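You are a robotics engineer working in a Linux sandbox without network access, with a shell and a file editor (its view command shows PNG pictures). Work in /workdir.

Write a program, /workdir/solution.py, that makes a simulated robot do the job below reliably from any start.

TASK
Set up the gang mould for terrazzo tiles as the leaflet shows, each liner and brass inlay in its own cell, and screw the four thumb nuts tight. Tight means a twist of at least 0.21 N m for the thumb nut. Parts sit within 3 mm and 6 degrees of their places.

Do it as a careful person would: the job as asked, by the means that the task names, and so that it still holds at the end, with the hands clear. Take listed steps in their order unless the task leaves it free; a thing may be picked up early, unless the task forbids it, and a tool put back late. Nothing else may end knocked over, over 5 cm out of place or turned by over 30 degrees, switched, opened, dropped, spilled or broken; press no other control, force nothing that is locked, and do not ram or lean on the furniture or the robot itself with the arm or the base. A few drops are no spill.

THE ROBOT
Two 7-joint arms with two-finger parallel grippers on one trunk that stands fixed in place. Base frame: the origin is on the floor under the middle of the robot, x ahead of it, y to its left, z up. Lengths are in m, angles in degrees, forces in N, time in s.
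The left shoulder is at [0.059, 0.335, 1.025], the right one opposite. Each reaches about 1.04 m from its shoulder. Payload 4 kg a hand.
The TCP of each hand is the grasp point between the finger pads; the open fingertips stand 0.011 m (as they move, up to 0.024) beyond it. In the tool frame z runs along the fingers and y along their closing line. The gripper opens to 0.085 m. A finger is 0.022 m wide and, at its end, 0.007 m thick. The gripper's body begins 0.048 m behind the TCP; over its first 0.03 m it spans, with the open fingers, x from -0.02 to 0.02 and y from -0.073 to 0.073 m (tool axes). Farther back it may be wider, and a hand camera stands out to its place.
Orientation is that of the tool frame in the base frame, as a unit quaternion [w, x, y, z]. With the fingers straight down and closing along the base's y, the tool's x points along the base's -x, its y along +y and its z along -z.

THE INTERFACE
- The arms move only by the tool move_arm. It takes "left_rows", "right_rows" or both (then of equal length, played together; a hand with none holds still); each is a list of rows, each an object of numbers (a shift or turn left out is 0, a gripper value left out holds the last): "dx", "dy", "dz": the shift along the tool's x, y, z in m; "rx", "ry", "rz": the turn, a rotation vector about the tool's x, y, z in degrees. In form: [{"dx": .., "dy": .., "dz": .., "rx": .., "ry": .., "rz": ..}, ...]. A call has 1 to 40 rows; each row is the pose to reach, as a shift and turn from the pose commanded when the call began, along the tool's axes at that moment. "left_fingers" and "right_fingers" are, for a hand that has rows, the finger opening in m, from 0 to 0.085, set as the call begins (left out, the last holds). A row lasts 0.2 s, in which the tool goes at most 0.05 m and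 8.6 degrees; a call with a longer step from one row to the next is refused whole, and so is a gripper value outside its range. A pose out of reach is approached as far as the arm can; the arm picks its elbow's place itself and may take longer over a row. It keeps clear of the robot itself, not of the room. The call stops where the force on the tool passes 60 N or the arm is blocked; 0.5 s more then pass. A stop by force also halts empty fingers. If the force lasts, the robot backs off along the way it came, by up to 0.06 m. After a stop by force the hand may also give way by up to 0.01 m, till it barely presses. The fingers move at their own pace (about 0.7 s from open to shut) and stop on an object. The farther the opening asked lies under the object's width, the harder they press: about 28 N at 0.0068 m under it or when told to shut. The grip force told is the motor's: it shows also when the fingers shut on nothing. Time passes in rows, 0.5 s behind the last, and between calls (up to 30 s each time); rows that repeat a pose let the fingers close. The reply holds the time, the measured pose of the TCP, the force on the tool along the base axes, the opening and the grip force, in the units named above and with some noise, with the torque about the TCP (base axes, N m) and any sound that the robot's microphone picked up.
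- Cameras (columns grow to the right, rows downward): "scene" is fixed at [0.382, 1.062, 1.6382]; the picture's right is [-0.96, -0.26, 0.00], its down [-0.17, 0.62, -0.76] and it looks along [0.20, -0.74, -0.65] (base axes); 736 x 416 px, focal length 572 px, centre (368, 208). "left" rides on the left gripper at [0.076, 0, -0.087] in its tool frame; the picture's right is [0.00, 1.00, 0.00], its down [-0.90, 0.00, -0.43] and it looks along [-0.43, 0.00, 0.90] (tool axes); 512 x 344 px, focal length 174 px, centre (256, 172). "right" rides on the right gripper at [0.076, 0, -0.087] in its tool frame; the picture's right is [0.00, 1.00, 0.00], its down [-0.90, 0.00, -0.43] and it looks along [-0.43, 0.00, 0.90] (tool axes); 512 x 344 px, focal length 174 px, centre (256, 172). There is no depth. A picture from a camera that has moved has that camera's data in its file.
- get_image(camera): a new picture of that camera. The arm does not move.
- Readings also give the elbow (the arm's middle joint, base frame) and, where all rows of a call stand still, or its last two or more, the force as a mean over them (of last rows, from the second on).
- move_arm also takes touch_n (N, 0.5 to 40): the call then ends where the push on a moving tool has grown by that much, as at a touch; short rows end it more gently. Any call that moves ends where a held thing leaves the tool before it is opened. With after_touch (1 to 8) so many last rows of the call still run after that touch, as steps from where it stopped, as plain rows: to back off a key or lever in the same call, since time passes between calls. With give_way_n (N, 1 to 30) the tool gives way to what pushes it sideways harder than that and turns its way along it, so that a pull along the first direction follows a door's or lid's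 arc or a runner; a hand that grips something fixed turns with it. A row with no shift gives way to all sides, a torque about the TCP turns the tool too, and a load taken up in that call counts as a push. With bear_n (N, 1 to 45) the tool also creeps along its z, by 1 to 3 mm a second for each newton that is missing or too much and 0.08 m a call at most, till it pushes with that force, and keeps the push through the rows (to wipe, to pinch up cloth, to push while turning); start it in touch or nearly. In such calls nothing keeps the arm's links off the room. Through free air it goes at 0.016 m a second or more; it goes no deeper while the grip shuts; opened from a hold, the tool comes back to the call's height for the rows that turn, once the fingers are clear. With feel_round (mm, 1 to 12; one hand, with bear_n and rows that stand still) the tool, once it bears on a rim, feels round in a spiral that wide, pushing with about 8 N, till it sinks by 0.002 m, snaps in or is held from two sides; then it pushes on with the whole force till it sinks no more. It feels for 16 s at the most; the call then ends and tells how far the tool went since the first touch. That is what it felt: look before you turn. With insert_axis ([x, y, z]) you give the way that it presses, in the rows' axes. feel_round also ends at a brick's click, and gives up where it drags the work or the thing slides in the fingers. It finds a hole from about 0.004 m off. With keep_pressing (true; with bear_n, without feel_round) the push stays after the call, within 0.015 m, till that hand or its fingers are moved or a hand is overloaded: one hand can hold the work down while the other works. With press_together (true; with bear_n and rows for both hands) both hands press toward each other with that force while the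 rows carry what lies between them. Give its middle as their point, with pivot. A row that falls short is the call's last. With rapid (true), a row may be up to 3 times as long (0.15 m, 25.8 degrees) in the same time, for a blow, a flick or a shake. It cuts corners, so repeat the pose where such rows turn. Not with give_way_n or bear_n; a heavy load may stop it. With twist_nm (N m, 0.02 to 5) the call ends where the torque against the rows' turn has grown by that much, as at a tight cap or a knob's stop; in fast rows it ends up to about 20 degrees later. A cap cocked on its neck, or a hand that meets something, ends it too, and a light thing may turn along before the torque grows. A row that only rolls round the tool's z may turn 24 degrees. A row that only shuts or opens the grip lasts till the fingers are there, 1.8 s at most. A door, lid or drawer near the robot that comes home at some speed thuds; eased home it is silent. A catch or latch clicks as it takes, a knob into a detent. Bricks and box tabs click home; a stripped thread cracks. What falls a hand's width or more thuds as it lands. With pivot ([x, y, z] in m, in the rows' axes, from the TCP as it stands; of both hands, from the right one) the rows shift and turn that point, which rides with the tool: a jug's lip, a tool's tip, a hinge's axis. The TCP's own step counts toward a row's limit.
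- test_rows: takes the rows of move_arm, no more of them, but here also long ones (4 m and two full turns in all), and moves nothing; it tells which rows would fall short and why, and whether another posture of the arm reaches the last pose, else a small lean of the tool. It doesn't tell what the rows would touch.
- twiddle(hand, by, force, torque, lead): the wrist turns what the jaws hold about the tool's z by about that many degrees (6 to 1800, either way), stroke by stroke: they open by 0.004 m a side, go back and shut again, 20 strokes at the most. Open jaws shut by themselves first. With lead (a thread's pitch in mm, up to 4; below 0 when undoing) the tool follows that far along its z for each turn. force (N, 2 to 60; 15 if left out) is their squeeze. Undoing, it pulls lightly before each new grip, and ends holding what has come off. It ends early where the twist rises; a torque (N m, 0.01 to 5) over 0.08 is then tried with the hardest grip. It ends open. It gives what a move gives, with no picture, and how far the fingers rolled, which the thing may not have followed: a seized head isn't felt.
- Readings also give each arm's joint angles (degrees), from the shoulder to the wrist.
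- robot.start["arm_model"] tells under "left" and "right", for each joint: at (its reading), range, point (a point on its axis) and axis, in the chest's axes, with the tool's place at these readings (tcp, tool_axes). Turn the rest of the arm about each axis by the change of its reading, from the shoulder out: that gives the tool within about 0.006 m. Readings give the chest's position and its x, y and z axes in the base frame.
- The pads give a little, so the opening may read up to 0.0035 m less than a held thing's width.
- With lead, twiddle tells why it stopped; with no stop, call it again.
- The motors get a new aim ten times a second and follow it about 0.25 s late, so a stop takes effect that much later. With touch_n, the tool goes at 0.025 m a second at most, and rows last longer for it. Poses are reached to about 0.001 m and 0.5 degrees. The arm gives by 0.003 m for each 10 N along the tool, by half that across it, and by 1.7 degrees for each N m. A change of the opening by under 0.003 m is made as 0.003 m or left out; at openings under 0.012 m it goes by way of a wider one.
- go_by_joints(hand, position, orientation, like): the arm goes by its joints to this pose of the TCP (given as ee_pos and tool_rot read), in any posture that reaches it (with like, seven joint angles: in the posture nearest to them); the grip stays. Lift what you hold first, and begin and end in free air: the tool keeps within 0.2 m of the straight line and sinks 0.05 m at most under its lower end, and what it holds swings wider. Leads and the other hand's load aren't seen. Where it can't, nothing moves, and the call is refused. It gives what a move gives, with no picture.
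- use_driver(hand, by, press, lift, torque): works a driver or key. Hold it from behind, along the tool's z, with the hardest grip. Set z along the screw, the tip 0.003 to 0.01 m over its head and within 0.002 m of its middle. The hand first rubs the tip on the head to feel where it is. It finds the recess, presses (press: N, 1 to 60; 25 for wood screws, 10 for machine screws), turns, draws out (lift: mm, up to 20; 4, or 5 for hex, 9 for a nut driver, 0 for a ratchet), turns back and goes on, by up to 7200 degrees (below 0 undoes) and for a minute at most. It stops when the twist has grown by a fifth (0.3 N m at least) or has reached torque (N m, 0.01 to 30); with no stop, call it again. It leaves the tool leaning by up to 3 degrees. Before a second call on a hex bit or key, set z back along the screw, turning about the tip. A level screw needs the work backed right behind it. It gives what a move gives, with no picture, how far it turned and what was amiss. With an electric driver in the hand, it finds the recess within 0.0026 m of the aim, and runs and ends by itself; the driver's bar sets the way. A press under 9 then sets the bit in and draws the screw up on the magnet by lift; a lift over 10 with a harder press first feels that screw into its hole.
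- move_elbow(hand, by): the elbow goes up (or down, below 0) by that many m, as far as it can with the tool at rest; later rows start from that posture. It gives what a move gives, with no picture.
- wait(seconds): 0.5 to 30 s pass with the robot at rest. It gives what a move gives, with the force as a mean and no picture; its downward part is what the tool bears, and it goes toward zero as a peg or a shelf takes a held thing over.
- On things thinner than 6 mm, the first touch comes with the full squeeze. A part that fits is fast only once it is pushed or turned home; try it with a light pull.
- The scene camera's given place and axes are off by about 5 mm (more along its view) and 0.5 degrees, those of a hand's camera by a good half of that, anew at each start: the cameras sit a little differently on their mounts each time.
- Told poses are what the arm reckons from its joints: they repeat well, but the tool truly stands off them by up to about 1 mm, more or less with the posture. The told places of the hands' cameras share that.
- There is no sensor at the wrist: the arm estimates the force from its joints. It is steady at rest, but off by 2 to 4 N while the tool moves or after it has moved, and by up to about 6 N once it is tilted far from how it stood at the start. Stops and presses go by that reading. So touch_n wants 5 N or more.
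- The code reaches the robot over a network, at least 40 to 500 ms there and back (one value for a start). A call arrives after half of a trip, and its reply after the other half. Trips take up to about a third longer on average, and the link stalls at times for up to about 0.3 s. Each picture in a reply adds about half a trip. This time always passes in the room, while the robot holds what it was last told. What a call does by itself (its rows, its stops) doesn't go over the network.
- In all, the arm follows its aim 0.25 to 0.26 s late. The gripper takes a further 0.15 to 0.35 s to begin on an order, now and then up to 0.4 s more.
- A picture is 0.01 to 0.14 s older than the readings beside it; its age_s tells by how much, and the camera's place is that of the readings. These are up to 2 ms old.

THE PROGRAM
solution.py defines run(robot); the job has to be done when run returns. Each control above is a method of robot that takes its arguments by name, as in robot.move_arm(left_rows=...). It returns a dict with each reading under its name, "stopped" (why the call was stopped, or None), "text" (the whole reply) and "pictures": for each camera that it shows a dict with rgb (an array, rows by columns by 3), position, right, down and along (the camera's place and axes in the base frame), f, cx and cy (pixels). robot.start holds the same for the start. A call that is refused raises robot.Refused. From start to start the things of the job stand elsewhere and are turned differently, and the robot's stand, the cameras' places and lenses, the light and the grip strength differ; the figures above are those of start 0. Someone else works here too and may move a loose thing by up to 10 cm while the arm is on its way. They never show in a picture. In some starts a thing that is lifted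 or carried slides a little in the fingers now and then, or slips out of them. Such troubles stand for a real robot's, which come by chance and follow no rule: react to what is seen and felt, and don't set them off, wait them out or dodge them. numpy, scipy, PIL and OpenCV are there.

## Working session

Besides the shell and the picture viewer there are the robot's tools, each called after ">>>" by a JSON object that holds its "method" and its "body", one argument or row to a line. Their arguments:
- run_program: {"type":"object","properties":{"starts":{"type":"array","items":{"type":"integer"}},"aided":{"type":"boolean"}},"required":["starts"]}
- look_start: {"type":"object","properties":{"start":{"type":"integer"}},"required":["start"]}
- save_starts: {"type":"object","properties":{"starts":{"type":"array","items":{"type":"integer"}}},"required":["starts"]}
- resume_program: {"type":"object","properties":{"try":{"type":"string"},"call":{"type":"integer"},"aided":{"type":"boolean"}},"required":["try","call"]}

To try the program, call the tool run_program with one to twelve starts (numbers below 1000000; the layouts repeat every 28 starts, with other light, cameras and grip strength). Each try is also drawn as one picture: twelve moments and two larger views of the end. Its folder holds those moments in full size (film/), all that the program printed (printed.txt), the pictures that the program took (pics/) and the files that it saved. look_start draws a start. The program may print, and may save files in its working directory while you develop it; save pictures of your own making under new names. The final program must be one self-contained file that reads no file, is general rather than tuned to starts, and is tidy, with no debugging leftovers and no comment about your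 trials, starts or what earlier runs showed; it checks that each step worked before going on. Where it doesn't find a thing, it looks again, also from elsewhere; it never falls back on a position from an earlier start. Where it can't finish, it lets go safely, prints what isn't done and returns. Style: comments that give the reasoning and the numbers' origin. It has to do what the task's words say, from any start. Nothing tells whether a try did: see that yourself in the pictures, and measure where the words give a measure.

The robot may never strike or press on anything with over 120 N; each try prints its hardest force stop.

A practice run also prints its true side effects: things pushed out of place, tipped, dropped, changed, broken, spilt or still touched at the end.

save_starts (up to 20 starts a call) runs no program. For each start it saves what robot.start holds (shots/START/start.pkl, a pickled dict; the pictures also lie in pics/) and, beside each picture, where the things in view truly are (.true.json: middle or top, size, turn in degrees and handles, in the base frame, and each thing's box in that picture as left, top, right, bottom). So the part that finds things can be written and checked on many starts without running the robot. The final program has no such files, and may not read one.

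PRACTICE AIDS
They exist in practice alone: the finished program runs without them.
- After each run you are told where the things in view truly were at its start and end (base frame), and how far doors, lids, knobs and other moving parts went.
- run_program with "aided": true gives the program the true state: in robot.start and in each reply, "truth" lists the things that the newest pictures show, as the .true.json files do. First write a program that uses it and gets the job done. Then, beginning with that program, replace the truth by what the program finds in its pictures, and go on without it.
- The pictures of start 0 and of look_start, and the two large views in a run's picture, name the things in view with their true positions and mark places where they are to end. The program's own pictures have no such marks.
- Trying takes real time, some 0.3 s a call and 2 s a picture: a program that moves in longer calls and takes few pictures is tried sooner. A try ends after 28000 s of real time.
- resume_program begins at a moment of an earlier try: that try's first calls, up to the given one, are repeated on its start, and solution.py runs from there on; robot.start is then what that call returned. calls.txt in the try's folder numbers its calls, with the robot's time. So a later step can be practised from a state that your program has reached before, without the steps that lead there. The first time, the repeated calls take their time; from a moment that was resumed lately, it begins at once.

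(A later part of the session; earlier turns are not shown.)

```bash
cd /workdir && cat src/70_job.py
```

```text
# ---------------------------------------------------------------------------
# The job
# ---------------------------------------------------------------------------

SAFE = TABLE + 0.074   # nothing on the bench is as high: the mould with its nuts comes to 68 mm
# Lines along the bench from which to look: distance ahead and twist of the hand. Each further
# one looks from another side, behind what hid a part before.
SCANS = [(0.67, 90), (0.61, 0), (0.69, 170)]
THREAD = 2150          # degrees from a nut's first hold on its stud to the strap (7.5 mm at 1.25 mm a turn)
TWIST = 0.35           # N m: the 0.21 asked for, and what the reading can be off by while the hand turns


def note(*words):
    pass


def check(stopped):
    if stopped:
        raise Trouble(stopped)


def aloft(tool, load=(), level=SAFE):
    """A tool pose, raised till the hand and its load (points in its frame) clear everything."""
    points = np.r_[hand_points(0), hand_points(85), np.reshape(load, (-1, 3))]
    return raised(tool, max(level - apply(tool, points)[:, 2].min(), 0.0))


def parking_place(hand, twist):
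    return tool_pose((0.5, 0.52 * SIGN[hand], 0.95), twist * SIGN[hand])


def viewpoints(hand, point):
    """Three tool poses that point at a place, with the camera a third of the way round it each time."""
    outward = unit((point - shoulder(hand)) * (1, 1, 0))
    for twist in np.arctan2(outward[1], outward[0]) / DEG + np.array([60, 180, 300]) * SIGN[hand]:
        for lean in range(0, 41, 5):   # no more than the reach demands
            tool = shift(*point) @ turn(np.cross(outward, Z), lean) @ tool_pose((0, 0, 0), twist)
            tool = aloft(tool @ shift(z=(SAFE - point[2]) / tool[2, 2]))
            if posture(hand, tool)[0] < REACH:
                break
        yield within_reach(hand, tool)


class Hold:
    """A part in a hand. `grip` is the tool's pose in the part's frame."""

    # How far the part may be from where it is thought to be, about the pads: level along them,
    # across them and upward. Pictures tell its distance poorly, so what has happened to it matters.
    TAKEN = spread(2, 0.3, 0.15, 0.3, 0.15, 0.4)     # it still stands on a known level
    CARRIED = spread(0.4, 0.2, 2.5, 0.2, 0.7, 0.3)   # it may have slid down
    PUSHED = spread(1.3, 0.3, 1.5, 0.3, 2, 0.4)

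    def __init__(self, arm, thing, grip, width):
        self.arm, self.thing, self.grip, self.width = arm, thing, grip, width
        self.origin = thing.pose
        self.doubt = self.TAKEN if tilt_of(thing.pose) < 1 else self.PUSHED

    @property
    def load(self):
        return apply(inv(self.grip), self.thing.kind.corners)

    @property
    def lost(self):
        return self.arm.opening < self.width - 4 * MM   # the pads give by 3.5 mm at most

    def refit(self, view):
        """See how the part sits now: it can slide along the pads and turn about their closing line."""
        kind, pose, doubt = self.thing.kind, view.tool @ inv(self.grip), self.doubt
        pads = view.tool @ shift(z=tip_ahead(self.width) - 5 * MM)
        pads = pads @ turn(Y, np.arctan2(pads[2, 0], pads[2, 2]) / DEG)
        axes, most = inv(pose) @ pads, 4 * doubt
        tilts = int(most[4] / DEG / 3)
        turned = [pads @ turn(Y, 3 * step) @ inv(axes) for step in range(-tilts, tilts + 1)]
        turned += [pose @ turn(Z, angle) for angle in range(5, 30, 5) if kind is NUTS]   # it can roll
        offsets = lattice(pads[:3, 0], pads[:3, 2], most[[0, 2]] / MM // 1.5 * 1.5)
        finds = []
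        for first in [pose] + sweep(kind, turned, offsets, [view], ())[:2]:
            start = pose @ turn(Z, yaw_of(inv(pose) @ first) * (kind is NUTS))
            fit = fit_shape(kind.shape, start, [view], doubt, (), (2, 1.5), axes, first)
            surprise = ((to_step(inv(pads) @ fit.pose @ axes) / doubt)[::2] ** 2).sum()
            # By confirmed length: a pose that hides its doubtful edges must not gain by that.
            finds.append((fit.support * fit.length * np.exp(-surprise / 15), fit))
        fit = best(finds)[1]
        note("held", *[s / max(fit.length, 1) for s, _ in finds], merit(kind, fit, [view], ()), inv(pads) @ fit.pose @ axes)
        if merit(kind, fit, [view], ()) < FOUND / 3:
            raise Trouble(f"the {kind.name} is not seen in the fingers")
        self.thing.pose, self.grip, self.doubt = fit.pose, inv(fit.pose) @ view.tool, self.CARRIED


class Job:
    def __init__(self, robot):
        self.robot, self.readings = robot, dict(robot.start)
        self.arms = {hand: Arm(robot, hand, self.readings) for hand in HANDS}
        self.bench, self.hold = Bench(), None

    # -- Getting about ------------------------------------------------------

    def travel(self, arm, goal, fingers=None):
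        """Up, across and down to the goal; the way down ends at a touch."""
        load = self.hold.load if self.hold and self.hold.arm is arm else ()
        start, end = (within_reach(arm.hand, aloft(tool, load)) for tool in (arm.aim, goal))
        across = [aloft(pose, load, SAFE - 0.003) for pose in path(arm.hand, start, end)]
        if apart(arm.aim, start)[0] > 3 * MM:
            check(arm.play(path(arm.hand, arm.aim, start, 0.02)))
        # The elbow drifts sideways over many moves, and the wrist's joints with it.
        drifted = np.abs(arm.joints - posture(arm.hand, arm.aim)[1]).max() > 25
        if not len(load) and (drifted or not passable(arm.hand, [start] + across)):
            arm.move(raised(start, 0.05))   # as far as it gets
            if not arm.swing(raised(end, 0.05)) and arm.swing(parking_place(arm.hand, 180)):
                arm.swing(raised(end, 0.05))
            across = path(arm.hand, arm.aim, end)
        check(arm.play(across + [end], fingers))
        if apart(end, goal)[0] > MM:
            check(arm.move(goal, pace=0.005, touch_n=12))

    def park(self, arm):
        """Out of the other arm's way and clear of the bench."""
        place = parking_place(arm.hand, 150)
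        if apart(arm.aim, place)[0] > 0.02:
            try:
                self.travel(arm, place)
            except Trouble:
                arm.swing(place)

    def use(self, hand):
        self.park(self.arms[HANDS[hand == "left"]])
        return self.arms[hand]

    # -- Looking ------------------------------------------------------------

    def scan(self, hand, ahead, twist):
        """One hand looks along its half of the bench, in pictures that overlap by half."""
        arm, views = self.use(hand), []
        for y in np.arange(0.6, -0.01, -0.12):
            tool = tool_pose((ahead, y * SIGN[hand], 0.873), twist * SIGN[hand])
            self.travel(arm, within_reach(hand, tool), OPEN)
            views.append(arm.look())
        if arm.lens.wood is None:
            arm.lens.learn_wood(views[1:])
            fit_mount(views)
        return views

    def inspect(self, kind, point):
        """Look at a point from three sides, to find a missing part there however it lies."""
        arm, views = self.use(HANDS[int(point[1] < 0)]), []
        for tool in viewpoints(arm.hand, point):
            self.travel(arm, tool, OPEN)
            views.append(arm.look())
        self.bench.examine(kind, point, views)

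    def make_sure(self, *kinds):
        for thing in self.bench.loose(*kinds):
            if not thing.sure:
                self.bench.forget(thing)
                self.inspect(thing.kind, thing.middle)

    def survey(self):
        """Check the known parts and look for all others, from new sides while any is missing."""
        bench, views = self.bench, []
        for ahead, twist in SCANS:
            views += [view for hand in HANDS for view in self.scan(hand, ahead, twist)]
            bench.find_all(views)
            if bench.missing([BASE]):
                continue
            self.make_sure(*PARTS)
            for kind in dict.fromkeys(bench.missing(PARTS)):
                for point in bench.strays(kind, views):
                    if bench.missing([kind]):
                        self.inspect(kind, point)
            if not bench.missing(PARTS):
                return bench.trails.clear()
            note("missing", *[kind.name for kind in bench.missing(PARTS)])
        if bench.missing([BASE]):
            raise Trouble("the base is not to be found")

    # -- The base -----------------------------------------------------------

    def slide_base(self):
        """Both hands take the two near studs and slide the base to where they reach all of it."""
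        base = self.bench.base
        goal = working_place(base.pose, self.bench.room(base))
        note("slide", base.pose, goal)
        if max(apart(base.pose, goal) / np.array([4 * MM, 2])) < 1:
            return
        studs = np.array([(x, y, STUD_TOP - 16) for x, y in STUDS]) * MM
        near = studs[np.argsort(apply(base.pose, studs)[:, 0])[:2]]
        near = near[np.argsort(-apply(base.pose, near)[:, 1])]
        grips = {}
        for hand, stud in zip(HANDS, near):
            # Cameras and wrists outward, so that the hands have room side by side.
            twist = -90 * SIGN[hand] + wrap(yaw_of(base.pose) - 90, 180)
            options = [inv(base.pose) @ tool_pose(apply(base.pose, stud), twist, lean * Y)
                       @ shift(z=-tip_ahead(0.0)) for lean in range(0, -26, -5)]
            able = np.isfinite(strain(hand, base.pose @ options, 0.04) + strain(hand, goal @ options, 0.04))
            grips[hand] = options[able.argmax() if able.any() else -1]
        self.park(self.arms["left"])
        for hand in HANDS[::-1]:
            arm = self.arms[hand]
            self.travel(arm, aloft(base.pose @ grips[hand]), 0.03)
            self.bench.refit_mould([arm.look()])
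            check(arm.move(base.pose @ grips[hand], pace=0.005, touch_n=10))
        # The two cameras differ a little about the base's place; each hand stays where it is.
        grips = {hand: inv(base.pose) @ arm.aim for hand, arm in self.arms.items()}
        self.together(grips, [base.pose], 0.0)
        if min(arm.opening for arm in self.arms.values()) < 3 * MM:
            raise Trouble("a hand has missed its stud")
        step = to_step(inv(base.pose) @ goal)
        count = int(apart(base.pose, goal)[0] / 0.003 + apart(base.pose, goal)[1]) + 1
        self.together(grips, [base.pose @ from_step(step * min(i / count, 1)) for i in range(1, count + 3)])
        self.bench.move_mould(goal)
        self.together(grips, [goal], 0.03)
        for arm in self.arms.values():
            check(arm.move(within_reach(arm.hand, aloft(arm.aim)), pace=0.02))
        self.bench.refit_mould([self.arms["left"].look()])

    def together(self, grips, poses, fingers=None):
        """Move both hands with the base through its poses."""
        options = {hand + "_rows": arm.rows([pose @ grips[hand] for pose in poses])
                   for hand, arm in self.arms.items()}
        if fingers is not None:
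            options.update({hand + "_fingers": fingers for hand in HANDS})
        stopped = self.arms["left"].note(self.robot.move_arm(**options))
        for hand, arm in self.arms.items():
            arm.resync(None if stopped else poses[-1] @ grips[hand])
        check(stopped)

    # -- Picking and placing ------------------------------------------------

    def take(self, thing, carry, insist):
        """Grip a part as planned; False if a close look at it calls for a new plan first."""
        arm, kind = self.use(carry.hand), thing.kind

        def above():
            tool = thing.pose @ carry.grip
            way = way_in(tool)
            return within_reach(arm.hand, shift(*way / way[2] * (aloft(tool)[2, 3] - tool[2, 3])) @ tool)

        thing.pose, self.bench.begun = carry.origin, True
        self.travel(arm, above(), OPEN)
        if not self.bench.confirm(thing, arm.look()) and not (insist and thing.kind is kind and thing.sure):
            return False
        tool, thing.sure = thing.pose @ carry.grip, not askew(thing.pose)   # a failed grip may tip it
        check(arm.move(above(), fingers=carry.width + 2 * carry.play))
        stopped = arm.move(shift(*way_in(tool) * 0.025) @ tool, tool, pace=0.005, touch_n=10)
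        if arm.is_off(tool):   # the fingertips may just touch down
            raise Trouble(stopped or "the hand did not get to the " + kind.name)
        # Closing centres the part between the pads and squares it to them.
        miss = to_step(inv(tool) @ arm.pose) * (1, 0, 1, 0, 1, 0)
        arm.play([arm.aim], 0.0, free=False)
        state(arm, "gripped %.1f" % (carry.width * 1000))
        if not -0.004 < arm.opening - carry.width < 0.002:
            raise Trouble("the fingers did not close on the " + kind.name)
        self.hold = Hold(arm, thing, carry.grip @ from_step(miss), carry.width)
        self.hold.refit(arm.look())
        check(arm.move(shift(*way_in(tool) * 0.012) @ arm.aim, pace=0.004))
        return True

    def line_up(self, targets, height):
        """Bring the held part above the best of the targets, and see how it sits in the fingers.

        Returns the target, the fingers' play there and the last picture.
        """
        hold, arm = self.hold, self.hold.arm
        for _ in range(3):
            landing = plan_landing(hold.thing.kind, arm.hand, aloft(arm.aim, hold.load), hold.grip, hold.width,
                                   targets, height, self.bench.room(hold.thing))
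            if not landing:
                raise Trouble(f"the {hold.thing.kind.name} can't be set in as it is held")
            goal = raised(landing[0], height) @ hold.grip
            if apart(arm.aim, goal)[0] > 0.02:
                self.travel(arm, goal)
            else:
                check(arm.move(raised(goal, 0.005), goal, pace=0.005, touch_n=12))
            view = arm.look()
            if hold.lost:
                raise Trouble(f"the {hold.thing.kind.name} has slipped out")
            hold.refit(view)
            if max(apart(goal, raised(landing[0], height) @ hold.grip) / np.array([3 * MM, 2])) < 1:
                break
        return (*landing, view)

    def release(self, play):
        arm, width, self.hold = self.hold.arm, self.hold.width, None
        arm.play([arm.aim], width + 2 * min(play, 0.004), free=False)
        check(arm.move(within_reach(arm.hand, aloft(arm.aim)), pace=0.015))

    def set_down(self, spots):
        hold, arm = self.hold, self.hold.arm
        spot, play, _ = self.line_up(spots, 0.025)
        tool = spot @ hold.grip
        if not arm.press(raised(tool, 0.025), raised(tool, 0.006), pace=0.004, force=8):
            arm.press(raised(tool, -0.003), pace=0.001, force=6)
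        if hold.lost or arm.pose[2, 3] > tool[2, 3] + 0.008:
            raise Trouble(f"the {hold.thing.kind.name} did not get down to its spot")
        state(arm, "set down %.1f" % ((arm.pose[2, 3] - tool[2, 3]) * 1000))
        hold.thing.pose, hold.thing.sure = spot, True
        self.release(play)

    def fetch(self, seat):
        """Take the best-placed part for a seat, by way of a free spot where one grip won't do."""
        bench = self.bench
        for turn_number in range(12):
            self.make_sure(seat.kind)
            targets = alike(seat.kind, raised(bench.place_of(seat), seat.rest))
            plans = [(*plan_carry(thing, targets, seat.entry + 0.005, bench.room(thing), bench.base.pose), thing)
                     for thing in bench.loose(seat.kind)]
            carry, direct, cost, thing = min(plans, key=lambda plan: plan[2], default=[None] * 4)
            if not carry:
                break
            note("plan", seat.name, carry.hand, direct, cost, twist_and_lean(carry.grip)[1][1], carry.width * 1000, carry.play * 1000, tilt_of(carry.origin), tilt_of(carry.target))
            if self.take(thing, carry, turn_number % 3 == 2):
                if direct:
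                    return
                self.set_down([carry.target])
        raise Trouble("no way was found to bring the " + seat.name)

    def insert(self, seat, tool):
        """Lower the held part into its seat; True if it went all the way."""
        arm = self.hold.arm

        def depth():
            return arm.pose[2, 3] - tool[2, 3]

        if not arm.press(raised(tool, max(seat.entry - 0.009, -0.002)), pace=0.001, force=6):
            arm.press(raised(tool, -0.003), pace=0.002, force=7)
        state(arm, "down %.1f" % (depth() * 1000))
        # Halfway to the lowest ledge that may hold it up: its own guide, or a liner beside it.
        home = (seat.rest + min(seat.entry, LINER * MM)) / 2
        for push in (8, 8, 15):   # a rim may hold it up, then the shoulder below a stud's thread
            if depth() > home and not self.hold.lost:
                arm.play([arm.aim] * 3, bear_n=push, feel_round=3, insert_axis=(-arm.aim[2, :3]).tolist())
                state(arm, "felt %.1f %s" % (depth() * 1000, (arm.pose[:2, 3] - tool[:2, 3]).round(4) * 1000))
        return depth() < home and np.linalg.norm(arm.pose[:2, 3] - tool[:2, 3]) < 6 * MM

    def start_nut(self, seat, tool):
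        """Set the held nut on its stud and turn it in by a tooth; True if a light pull finds it fast."""
        arm, grip = self.hold.arm, self.hold.grip
        arm.press(raised(tool, seat.entry - 0.003), pace=0.001, force=6)
        tool = raised(tool, arm.pose[2, 3] - tool[2, 3])
        poses = [tool @ inv(grip) @ turn(Z, -angle) @ grip for angle in np.linspace(0, NUTS.period, 5)]
        # The arm is soft: aiming 4 mm lower presses with about 5 N.
        check(arm.play([raised(pose, -0.004) for pose in poses] + poses[-1:], free=False))
        arm.press(raised(poses[-1], 0.006), pace=0.001, force=6)
        fast = arm.pose[2, 3] < tool[2, 3] + 0.0025
        state(arm, "nut %.1f %s" % ((tool @ inv(grip))[2, 3] * 1000 - 787, fast))
        check(arm.play(poses[-1:], free=False))
        return fast

    def bring_home(self, seat):
        """Put the held part in its seat, with a new look before each attempt; gives the fingers' play."""
        bench, hold, arm = self.bench, self.hold, self.hold.arm
        height = max(seat.entry + 0.008, 0.022)
        # A nut finds its stud from 1.3 mm off and can't feel round, so it is tried beside the aim too.
        asides = [(0, 0)] * 2 + list(polygon(1.5 * MM, 4)) * (seat.kind is NUTS)
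        for aside in asides:
            place = raised(bench.place_of(seat), seat.rest)
            target, play, view = self.line_up(alike(seat.kind, place), height - seat.rest)
            bench.refit_mould([view])
            if seat.on:   # a liner has a little play, mostly in turning about its pin
                offset = bench.seated(seat.on, view, spread(0.5, 0.2, 0.1, 0.03, 0.03, 0.5))[1]
                seat.on.thing.pose = levelled(seat.on.thing.pose @ offset)
            pose = bench.place_of(seat) @ inv(place) @ target
            tool, lower = shift(*aside) @ pose @ hold.grip, self.start_nut if seat.kind is NUTS else self.insert
            if not arm.press(raised(tool, seat.entry + 0.006), raised(tool, seat.entry + 0.004), pace=0.003, force=8):
                if lower(seat, tool) and not hold.lost:
                    hold.thing.pose = raised(pose, seat.rest * (seat.kind is NUTS))
                    return play
            self.draw_out(tool[2, 3] + height)
        raise Trouble(f"the {seat.name} does not go in")

    def draw_out(self, level):
        """Lift the held part till the TCP is at this level. A part that sticks is let go of."""
        hold, arm = self.hold, self.hold.arm
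        hold.doubt, low = Hold.PUSHED, -np.inf
        arm.play([raised(arm.aim, 0.004)] * 2, free=False)   # takes the push off
        while arm.pose[2, 3] > low + 2 * MM and not hold.lost:
            low = arm.pose[2, 3]
            # Lifting the mould by one edge takes some 12 N.
            if low > level or not arm.press(raised(arm.aim, level - low), pace=0.002, force=10):
                return check(arm.play([arm.aim] * 2))
        hold.thing.pose = arm.pose @ inv(hold.grip)
        self.release(0.003)
        raise Trouble(f"the {hold.thing.kind.name} has stayed behind")

    def fill(self, seat):
        bench = self.bench
        if bench.adopt(seat):
            return
        self.fetch(seat)
        arm, play = self.hold.arm, self.bring_home(seat)
        seat.thing = self.hold.thing
        self.release(play)
        view = arm.look()
        bench.refit_mould([view])
        score, offset = bench.seated(seat, view, spread(1, 1, 1, 1, 1, 2))

    # -- The nuts -----------------------------------------------------------

    def tighten(self, seat, stops):
        """Turn a nut, with strokes of the whole hand about its stud, till so many have met the torque."""
        bench, width = self.bench, 30 * MM
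        plan = plan_strokes(bench.place_of(seat), bench.room(seat.thing))
        if not plan:
            raise Trouble(f"no hand can turn {seat.name}")
        arm, grip, stroke = self.use(plan[0]), *plan[1:]
        note("strokes", arm.hand, stroke, *twist_and_lean(grip)[1], twist_and_lean(bench.place_of(seat) @ grip)[0])
        self.travel(arm, within_reach(arm.hand, aloft(bench.place_of(seat) @ grip)), width + 0.012)
        bench.refit_mould([arm.look()])
        place = bench.place_of(seat)

        def arc(first, last, sink):
            count = int(abs(last - first) / 7.5) + 1
            return [raised(place @ turn(Z, -first - share * (last - first)) @ grip, sink * (0.5 - share))
                    for share in np.arange(1, count + 1) / count]

        def centred():
            """The arm yields to the nut along the closing line, which tells where the stud is."""
            closing = arm.aim[:3, 1]
            return shift(*closing * (closing @ (arm.pose[:3, 3] - arm.aim[:3, 3]))) @ place

        check(arm.move(aloft(place @ grip), raised(place @ grip, 0.5 * MM), pace=0.004, touch_n=10))
        for number in range(max(int(THREAD - seat.turned), 0) // stroke + 12):
            arm.play([arm.aim], 0.0, free=False)
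            if not -0.004 < arm.opening - width < 0.002:
                raise Trouble(f"the fingers did not close on {seat.name}")
            place = centred()
            stopped = arm.play(arc(0, stroke, MM), free=False, twist_nm=TWIST)
            angle, place = -wrap(yaw_of(inv(place) @ arm.aim @ inv(grip))), centred()
            seat.turned += angle
            state(arm, "stroke %d %.0f" % (number, seat.turned))
            arm.play([arm.aim], width + 0.012, free=False)
            # A twist that rises long before the nut can be down comes from something else.
            stops -= "torque" in (stopped or "") and seat.turned > 0.8 * THREAD
            if not stops:
                break
            check(arm.play(arc(angle, 0, -MM)))
        check(arm.move(within_reach(arm.hand, aloft(arm.aim)), pace=0.015))
        if stops:
            raise Trouble(f"{seat.name} does not get tight")
        seat.tight, seat.thing.pose = True, bench.place_of(seat)

    # -- The whole ----------------------------------------------------------

    def put_away(self):
        """Set what is held on a free spot, or else back where it came from."""
        hold, arm, bench = self.hold, self.hold.arm, self.bench
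        self.draw_out(within_reach(arm.hand, aloft(arm.aim, hold.load))[2, 3])
        try:
            self.set_down(free_spots(hold.thing.kind, bench.room(hold.thing), bench.base.pose) + [hold.origin])
        except Trouble:
            if self.hold and not hold.lost:
                tool = hold.origin @ hold.grip
                self.travel(arm, within_reach(arm.hand, aloft(tool, hold.load)))
                arm.press(raised(tool, -0.01), pace=0.003, force=7)
                hold.thing.pose = arm.pose @ inv(hold.grip)

    def free_hands(self):
        """Set aside what is held, and lift both hands clear."""
        try:
            if self.hold and not self.hold.lost:
                self.put_away()
        except Trouble as trouble:
            print("While setting a part aside:", trouble)
        if self.hold:   # it has fallen, or will now
            self.hold.thing.pose = self.hold.arm.pose @ inv(self.hold.grip)
            self.bench.forget(self.hold.thing, self.hold.origin)
        self.hold = None
        for arm in self.arms.values():
            if apart(arm.aim, aloft(arm.aim))[0] > 3 * MM:
                arm.play([arm.aim], arm.opening + 0.008, free=False)
                arm.move(within_reach(arm.hand, aloft(arm.aim)), pace=0.01)

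    def persist(self, action, *arguments):
        """Do a step; after any trouble, look at the whole bench again and begin the step anew."""
        for attempt in range(6):
            try:
                if attempt:
                    self.free_hands()
                    self.survey()
                return action(*arguments)
            except (Trouble, self.robot.Refused) as trouble:
                last = trouble
                print(f"{self.readings['time_s']:.0f} s:", trouble)
        raise Trouble(last)

    def begin(self):
        for hand, arm in self.arms.items():
            arm.swing(parking_place(hand, 90))
        self.survey()

    def work(self):
        if not self.bench.things:
            self.persist(self.begin)
            self.persist(self.slide_base)
            dump(self, "base")
        for i, seat in enumerate(self.bench.seats):
            if not seat.thing:
                self.persist(self.fill, seat)
                dump(self, i)
            if seat.kind is NUTS and not seat.tight:
                self.persist(self.tighten, seat, 3)
                dump(self, f"t{i}")
        for seat in self.bench.steps[-1][:-1]:   # the later nuts have drawn the straps down further
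            self.persist(self.tighten, seat, 1)

    def finish(self):
        self.free_hands()
        for arm in self.arms.values():
            self.park(arm)
```

```bash
cd /workdir && cat dev/rec.py dev/full.py dev/drop.py dev/par.py ed.py tr.sh rp.sh t53.py t74.py t73.py; cat dev/e14.py
```

```text
import pickle, time, os, sys, builtins
EVENTS=[]
def print(*a):
    t=' '.join(map(str,a)); EVENTS.append(t); log('!!',t)
def log(*a):
    with open('trace.txt','a') as f: builtins.print(*a,file=f)
def summary(job):
    builtins.print('seats',sum(bool(s.thing) for s in job.bench.seats),'tight',sum(s.tight for s in job.bench.seats),'calls',job.robot.n,'cpu',round(time.process_time()))
    for e in EVENTS[-12:]: builtins.print(e[:150])
class Spy:
    """counts calls, logs pictures"""
    def __init__(s,robot): s.r=robot; s.start=robot.start; s.Refused=robot.Refused; s.n=0; s.last=None
    def __getattr__(s,k):
        f=getattr(s.r,k)
        def g(**kw):
            s.n+=1
            try: s.last=f(**kw)
            except s.Refused as e: print('REFUSED',k,e); raise
            with open('replies.txt','a') as h: builtins.print('#',s.n,k,{a:(b if not a.endswith('rows') else (len(b),[round(x*(1000 if i<3 else 1),1) for i,x in enumerate(b[-1].values())])) for a,b in kw.items()},'\n',s.last.get('text'),file=h)
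            return s.last
        return g
_look=Arm.look
TAG=['']; JOB=[]
def look(self,tag=None):
    pic=self.robot.get_image(camera=self.hand)
    picture=pic["pictures"][self.hand]
    small={k:v for k,v in picture.items() if k!='rgb'}; small['png']=cv2.imencode('.png',np.ascontiguousarray(picture['rgb']))[1]
    with open('log.pkl','ab') as f: pickle.dump(dict(things=[(t.kind.name,t.pose) for t in JOB[0].bench.things] if JOB else [],tag=tag or TAG[0],held=(JOB[0].hold.thing.kind.name,JOB[0].hold.grip,JOB[0].hold.doubt is not Hold.PUSHED) if JOB and JOB[0].hold else None,cam=self.hand,pic=small,mount=self.lens.mount.copy(),wood=self.lens.wood,opening=self.opening,truth=pic.get('truth'),t=self.readings['time_s'],J=self.joints,aim=self.aim,n=getattr(self.robot,'n',0)),f)
    log('  [look',self.hand[0],self.robot.n,']')
    return View(picture, self.lens, self.opening)
Arm.look=look
np.set_printoptions(suppress=True,linewidth=200)
def pp(T): return f"[{T[0,3]*1000:.1f} {T[1,3]*1000:.1f} {T[2,3]*1000:.1f}] yaw {yaw_of(T):.1f} tilt {tilt_of(T):.1f}"
def ps(T):
    s=to_step(T); return str(np.round(np.r_[s[:3]*1000,s[3:]/DEG],2))
def state(a,tag=''):
    e=to_step(a.pose@inv(a.aim)); log(tag,a.hand[0],np.round(a.pose[:3,3]*1000,1),'e',np.round((a.pose[:3,3]-a.aim[:3,3])*1000,1),np.round(e[3:]/DEG,2),'F',np.round(a.force,1),'Tq',a.readings[a.hand+'_ft_torque'],'w',round(a.opening*1000,1),a.readings[a.hand+'_gripper_force'],'t',a.readings['time_s'],(a.readings['stopped'] or '')[:70].replace('stopped in row','').replace('the force on the tool changed by as much as was','TOUCH'),[v for k,v in a.readings.items() if 'sound' in k or 'hear' in k] or '')
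def note(*w):
    log(' ',*[(pp(x) if np.linalg.norm(x[:3,3])>.2 else ps(x)) if isinstance(x,np.ndarray) and x.shape==(4,4) else (round(float(x),2) if isinstance(x,(float,np.floating)) else x) for x in w])
ALLK={k.name:k for k in [BASE,SIDES,STRAPS,DIVIDERS,NUTS,TRAY,LINER_TRAY,RACK,CRADLE,*LINERS.values(),*INLAYS.values()]}
def dump(job,name):
    b=job.bench
    d=dict(things=[(t.kind.name,t.pose) for t in b.things],seats=[b.things.index(s.thing) if s.thing else None for s in b.seats],
           arms={h:(a.aim,a.doubt,a.lens.mount,a.lens.wood) for h,a in job.arms.items()},readings={k:v for k,v in job.readings.items() if k not in('pictures','truth')},n=job.robot.n,nuts=[(s.turned,s.tight) for s in b.seats])
    pickle.dump(d,open(f'ck_{name}.pkl','wb')); log('== checkpoint',name,'call',job.robot.n,'t',job.readings['time_s'],'cpu',round(time.process_time()))
def restore(job,f):
    d=pickle.load(open(f,'rb')); b=job.bench
    b.things=[Thing(ALLK[n],p) for n,p in d['things']]
    for s,i in zip(b.seats,d['seats']): s.thing=None if i is None else b.things[i]
    for t in [b.base]+[s.thing for s in b.seats if s.thing]: t.pose=levelled(t.pose)
    for h,a in job.arms.items(): a.aim,a.doubt,a.lens.mount,a.lens.wood=d['arms'][h]
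    job.readings.update(d['readings']); job.robot.n=d['n']
    for s,n in zip(b.seats,d.get('nuts',[])): s.turned,s.tight=n
def devjob(robot,f=None):
    r=Spy(robot); st=r.start
    if f: r.start=dict(pickle.load(open(f,'rb'))['readings'])
    job=Job(r); JOB.append(job)
    if f: restore(job,f)
    return job
def autock(robot,pat='*'):
    import glob
    def d(f):
        r=pickle.load(open(f,'rb'))['readings']; s=robot.start
        return sum(np.abs(np.array(r[k])-s[k]).sum() for k in ('left_joint angles','right_joint angles'))+abs(r['time_s']-s['time_s'])*.02
    f=min(glob.glob(f'/workdir/runs/{pat}/ck_*.pkl'),key=d); log('resuming',f,d(f)); builtins.print('resuming',f,round(d(f),2)); return f
def run(robot):
    job=devjob(robot)
    try: job.work()
    except Trouble as e: print('GIVE UP',e)
    except Exception:
        import traceback; traceback.print_exc(file=sys.stdout)
    job.finish()
    summary(job)
RNG=np.random.default_rng(0); WANT=[False]; TRUTH=[]
_travel=Job.travel
def travel(self,arm,goal,fingers=None):
    if self.hold and self.hold.arm is arm and WANT[0] and apart(arm.aim,goal)[0]>.05:
        WANT[0]=False; load=self.hold.load
        start,end=(within_reach(arm.hand,aloft(t,load)) for t in (arm.aim,goal))
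        across=[aloft(p,load,SAFE-.003) for p in path(arm.hand,start,end)]
        check(arm.play(path(arm.hand,arm.aim,start,.02)))
        k=int(RNG.integers(len(across)))
        if k: check(arm.play(across[:k]))
        arm.play((across[k:]+[end]*3)[:3],self.hold.width+.012); arm.play([arm.aim],0.0,free=False)
        raise Trouble('TEST DROP of %s at %d/%d'%(self.hold.thing.kind.name,k,len(across)))
    _travel(self,arm,goal,fingers)
Job.travel=travel
_examine=Bench.examine
def examine(self,kind,point,views):
    pickle.dump((kind.name,point,[(t.kind.name,t.pose) for t in self.things],[self.things.index(s.thing) if s.thing else None for s in self.seats],JOB[0].robot.n),open('ex_%d.pkl'%JOB[0].robot.n,'wb'))
    n=len(self.things); _examine(self,kind,point,views)
    T=[t for t in JOB[0].robot.last.get('truth') or [] if kind.name.split()[-1] in t['name']]
    got=self.things[-1] if len(self.things)>n else None; p=got.middle if got else point
    t=min(T,key=lambda t:np.linalg.norm(p-t['centre']),default=None)
    print('   ex',JOB[0].robot.n,kind.name,(p*1000).round(),'%s tilt %.0f'%(got.kind.name[:3],tilt_of(got.pose)) if got else 'NOTHING','true',t and (t['name'][:3],((t['centre']-p)*1000).round().tolist(),t['tilt']))
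Bench.examine=examine
def run(robot):
    global RNG
    RNG=np.random.default_rng(int(robot.start['left_ee_pos'][0]*1e4)+SEED)
    job=devjob(robot)
    try:
        job.persist(job.begin); job.persist(job.slide_base); dump(job,'base')
        for i,seat in enumerate(job.bench.seats):
            if seat.on and not seat.on.thing: continue
            WANT[0]=RNG.random()<PROB.get(seat.kind.name.split()[-1],0)
            for attempt in range(4):
                try:
                    if attempt: job.free_hands(); job.survey()
                    if not job.bench.loose(seat.kind) and attempt>1: break
                    job.fill(seat); break
                except (Trouble,robot.Refused) as e: print(f"{job.readings['time_s']:.0f} s #{job.robot.n}:",e)
            dump(job,i)
            if not seat.thing:
                print('GAVE UP',seat.name); job.free_hands()
                if not job.bench.loose(seat.kind): seat.kind.count-=1
    except Exception:
        import traceback; traceback.print_exc(file=sys.stdout)
    job.finish()
    builtins.print('seats',sum(bool(s.thing) for s in job.bench.seats),'cpu',round(time.process_time()))
SEED=0; PROB=dict(side=.3,liner=.5,inlay=.6,divider=.5,strap=.4,nut=.5)
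def sub(f,a,b):
    f=[x for x in __import__('glob').glob('/workdir/src/'+f+'*')][0]
    s=open(f).read(); assert s.count(a)==1,(f,a,s.count(a)); open(f,'w').write(s.replace(a,b))
def between(f,a,b,new):
    f=[x for x in __import__('glob').glob('/workdir/src/'+f+'*')][0]
    s=open(f).read(); assert s.count(a)==1,(f,a,s.count(a)); i=s.index(a); j=s.index(b,i+1) if b else len(s); open(f,'w').write(s[:i]+new+s[j:])
# tr.sh RUN FROM TO : condensed trace between two call numbers
bash brief.sh runs/$1/trace.txt | awk -v a=$2 -v b=$3 '/look/{n=$3+0} n>=a&&n<=b' | grep -v 'found\|^stroke\|traces' | sed -E 's/ F \[[^]]*\]//; s/: it sank and bears.*/ SANK/; s/ cpu.*//' | awk '/look/{printf "%s", $3 " "; next}{print}' | cut -c1-140
# rp.sh RUN FROM TO : condensed replies
awk -v a=$2 -v b=$3 '/^# /{on=($2>=a&&$2<=b)} on' runs/$1/replies.txt | grep -v 'joint angles\|elbow\|chest\|tool_rot\|ft_torque' | awk -v h=$4 '/^#/{print ""; print; next} {if(h!="" && $0 ~ "^"h) next; printf "%s | ", $0}' | sed 's/left_//g; s/right_//g; s/gripper_//g' | cut -c1-420
echo
import glob,sys,numpy as np,collections
np.set_printoptions(suppress=True,linewidth=200,precision=2)
D=collections.defaultdict(list)
for d in sorted(sum([glob.glob(f'runs/{r}_*') for r in sys.argv[1].split(',')],[])):
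    for line in open(d+'/trace.txt'):
        if line.startswith('  [look'): n=line.split()[2]
        if line.startswith('  seated'):
            h,v=line.split('['); w=h.split(); v=[float(x) for x in v.strip(' ]\n').split()]
            k=[x for x in ('side','liner','inlay','divider','strap','nut') if x in h][0]
            D[k].append((float(w[-3]),float(w[-2]),float(w[-1]),*v,d[5:]+':'+n))
for k,R in D.items():
    A=np.array([r[:-1] for r in R]); print(k,len(A),'merit',np.percentile(A[:,0],[0,10,50]),'sup',np.percentile(A[:,1],[0,10,50]),'len',np.percentile(A[:,2],[0,10,50]),'max|off|',np.abs(A[:,3:]).max(0))
    print('    ',[(r[-1],r[0],r[1]) for r in sorted(R)[:4]])
from cases import *
import time
# replay an examination
def replay(run,n):
    name,point,things,seats,_=pickle.load(open(f'runs/{run}/ex_{n}.pkl','rb'))
    b=Bench(); b.things=[Thing(ALLK[a],p) for a,p in things]
    for s,i in zip(b.seats,seats): s.thing=None if i is None else b.things[i]
    ls=[l for l in logs(run) if l['n']<=n][-3:]
    return b,ALLK[name],point,views_of(ls),ls
def crops(V,k,pose,others,E=None,r=50,fx=3):
    ims=[]
    for i,v in enumerate(V):
        c=v.project(apply(pose,k.middle)).astype(int).clip(r,v.size-r); sl=np.s_[(c[1]-r)*fx:(c[1]+r)*fx,(c[0]-r)*fx:(c[0]+r)*fx]
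        ims.append(draw(v,[(k.shape,pose)],fx,others)[sl])
        if E: ims.append(cv2.cvtColor(cv2.resize((E[i].votes*127+128).astype(np.uint8),None,fx=fx,fy=fx),cv2.COLOR_GRAY2BGR)[sl])
    return ims
if __name__=='__main__':
    G=Bench.find.__globals__; ims=[]
    for n in map(int,sys.argv[2:]):
        b,k,point,V,ls=replay(sys.argv[1],n); got=[]
        G['note']=lambda *a:(got.append(a[-1]),print(n,*[pp(x) if isinstance(x,np.ndarray) else round(float(x),2) if not isinstance(x,str) else x for x in a])) if a[0]=='examined' else None
        things=list(b.things); t0=time.time(); b.examine(k,point,V); print(round(time.time()-t0),'s')
        ims+=crops(V,k,got[0],[(t.kind.shape,t.pose) for t in things if t.kind.colour!='wood'],[Evidence(v,k.colour,things) for v in V])
    mont(ims,6,'v/a.png')
from t74 import *
ims=[]
for i in map(int,sys.argv[1:]):
    run,name,n,true,a,b=CASES[i]; k=ALLK[name]; true=np.array(true)*MM
    V,things=survey_after(run,n); things=[t for t in things if not(t.kind is k and np.linalg.norm(t.middle-true)<.015)]
    E=[Evidence(v,k.colour,things) for v in V]; P=traces(k,E,BENCH,np.linspace(a,b,20)*MM,5)
    print(i,name,[(int(np.linalg.norm(p[:3]-true)*1000),round(float(p[3]),2)) for p in P])
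    E.sort(key=lambda e:np.linalg.norm(e.view.eye-true)+(0 if e.view.pick(e.view.free,e.view.project(true)) else 1)); E=E[:3]
    p=min(P,key=lambda p:np.linalg.norm(p[:3]-true))[:3]
    others=[(t.kind.shape,t.pose) for t in things if t.kind.colour!='wood' and np.linalg.norm(t.middle-p)<.1+t.kind.size[0]/2]
    s,pose=locate(k,p,E,others,Room(things)); print('    %.2f'%s,((apply(pose,k.middle)-true)*1000).round(1),round(tilt_of(pose)))
    ims+=crops([e.view for e in E],k,pose,others,E,45,2)
mont(ims,12,'v/a.png',.85)
def run(robot):
    job=devjob(robot,autock(robot,'023*'))
    for hand in HANDS:
        a=job.use(hand); job.travel(a,tool_pose((.6,.3*SIGN[hand],.87),90*SIGN[hand]),OPEN); fit_mount([a.look()])
    try: job.work()
    except Trouble as e: print('GIVE UP',e)
    job.finish(); summary(job)
```

View /workdir/start0/pics/000_scene.png

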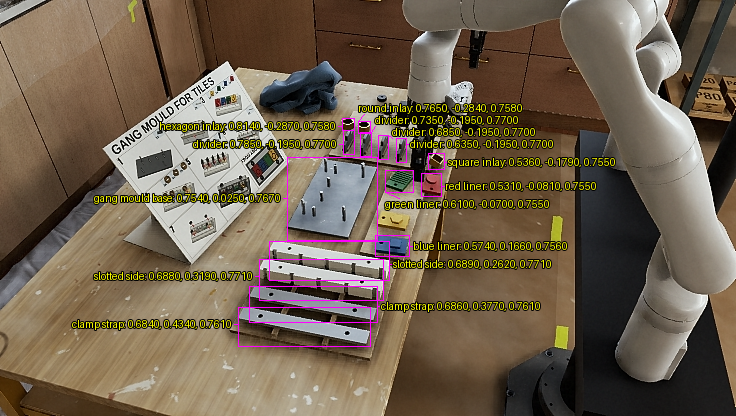

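```bash
cd /workdir && python3 t53.py 029,030,023 && grep -h '^!!' runs/029_*/trace.txt | cut -c1-160 && cat brief.sh
```

```text
side 49 merit [0.35 0.41 0.62] sup [0.73 0.74 0.77] len [415.  461.6 578. ] max|off| [2.25 0.41 3.47 0.73 2.69 0.27]
     [('023_start3:456', 0.35, 0.76), ('023_start8:351', 0.36, 0.73), ('029_start11:393', 0.36, 0.86), ('029_start13:439', 0.38, 0.78)]
liner 94 merit [0.16 0.3  0.45] sup [0.31 0.42 0.56] len [104.  143.2 200.5] max|off| [2.12 1.74 1.62 1.33 1.25 2.81]
     [('030_start8:1195', 0.16, 0.31), ('029_start8:289', 0.17, 0.33), ('030_start7:558', 0.24, 0.37), ('029_start7:194', 0.24, 0.39)]
inlay 33 merit [0.14 0.32 0.43] sup [0.28 0.44 0.55] len [201.  207.8 238. ] max|off| [1.57 1.54 1.88 0.99 0.63 1.02]
     [('029_start11:253', 0.14, 0.28), ('030_start8:1201', 0.24, 0.32), ('029_start7:237', 0.31, 0.41), ('029_start13:257', 0.32, 0.43)]
divider 58 merit [0.   0.3  0.45] sup [0.35 0.46 0.59] len [113. 165. 190.] max|off| [1.37 1.07 1.54 1.28 1.18 1.04]
     [('023_start2:304', 0.0, 0.61), ('023_start1:319', 0.05, 0.56), ('023_start8:332', 0.07, 0.35), ('029_start2:314', 0.13, 0.59)]
nut 53 merit [0.   0.16 0.41] sup [0.   0.23 0.48] len [  0.  162.4 196. ] max|off| [ 1.72  2.33  3.28  1.52  0.53 10.82]
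     [('023_start0:714', 0.0, 0.0), ('023_start0:824', 0.0, 0.0), ('023_start8:743', 0.02, 0.08), ('023_start1:849', 0.07, 0.18)]
!! 548 s: the fingers did not close on the square inlay
!! 880 s: stopped in row 5 (right hand): the held thing left the tool; the commanded pose is now the measured one
!! 1928 s: the thumb nut 4 does not go in
!! 1988 s: the fingers did not close on the thumb nut
!! 242 s: stopped in row 6 (left hand): the held thing left the tool; the commanded pose is now the measured one
!! 409 s: no way was found to bring the red liner
!! 583 s: no way was found to bring the red liner
!! 761 s: no way was found to bring the red liner
!! 937 s: no way was found to bring the red liner
!! 1109 s: no way was found to bring the red liner
!! GIVE UP no way was found to bring the red liner
!! 214 s: the fingers did not close on the red liner
!! 622 s: the divider can't be set in as it is held
!! 822 s: no way was found to bring the divider 5
!! 998 s: no way was found to bring the divider 5
!! 1177 s: no way was found to bring the divider 5
!! 1356 s: no way was found to bring the divider 5
!! 1535 s: no way was found to bring the divider 5
!! GIVE UP no way was found to bring the divider 5
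!! 220 s: the fingers did not close on the green liner
!! 313 s: the fingers did not close on the red liner
!! 364 s: the fingers did not close on the red liner
!! 1321 s: the thumb nut 2 does not go in
# condensed view of a printed.txt
sed -E 's/ Tq \[[^]]*\]//; s/ e \[[^]]*\] \[[^]]*\]//; s/ \(.* hand\)//; s/the force on the tool changed.*/TOUCH/; s/ +/ /g; s/ t [0-9.]+//' "$1" | grep -v '^ *$' | cut -c1-140
```

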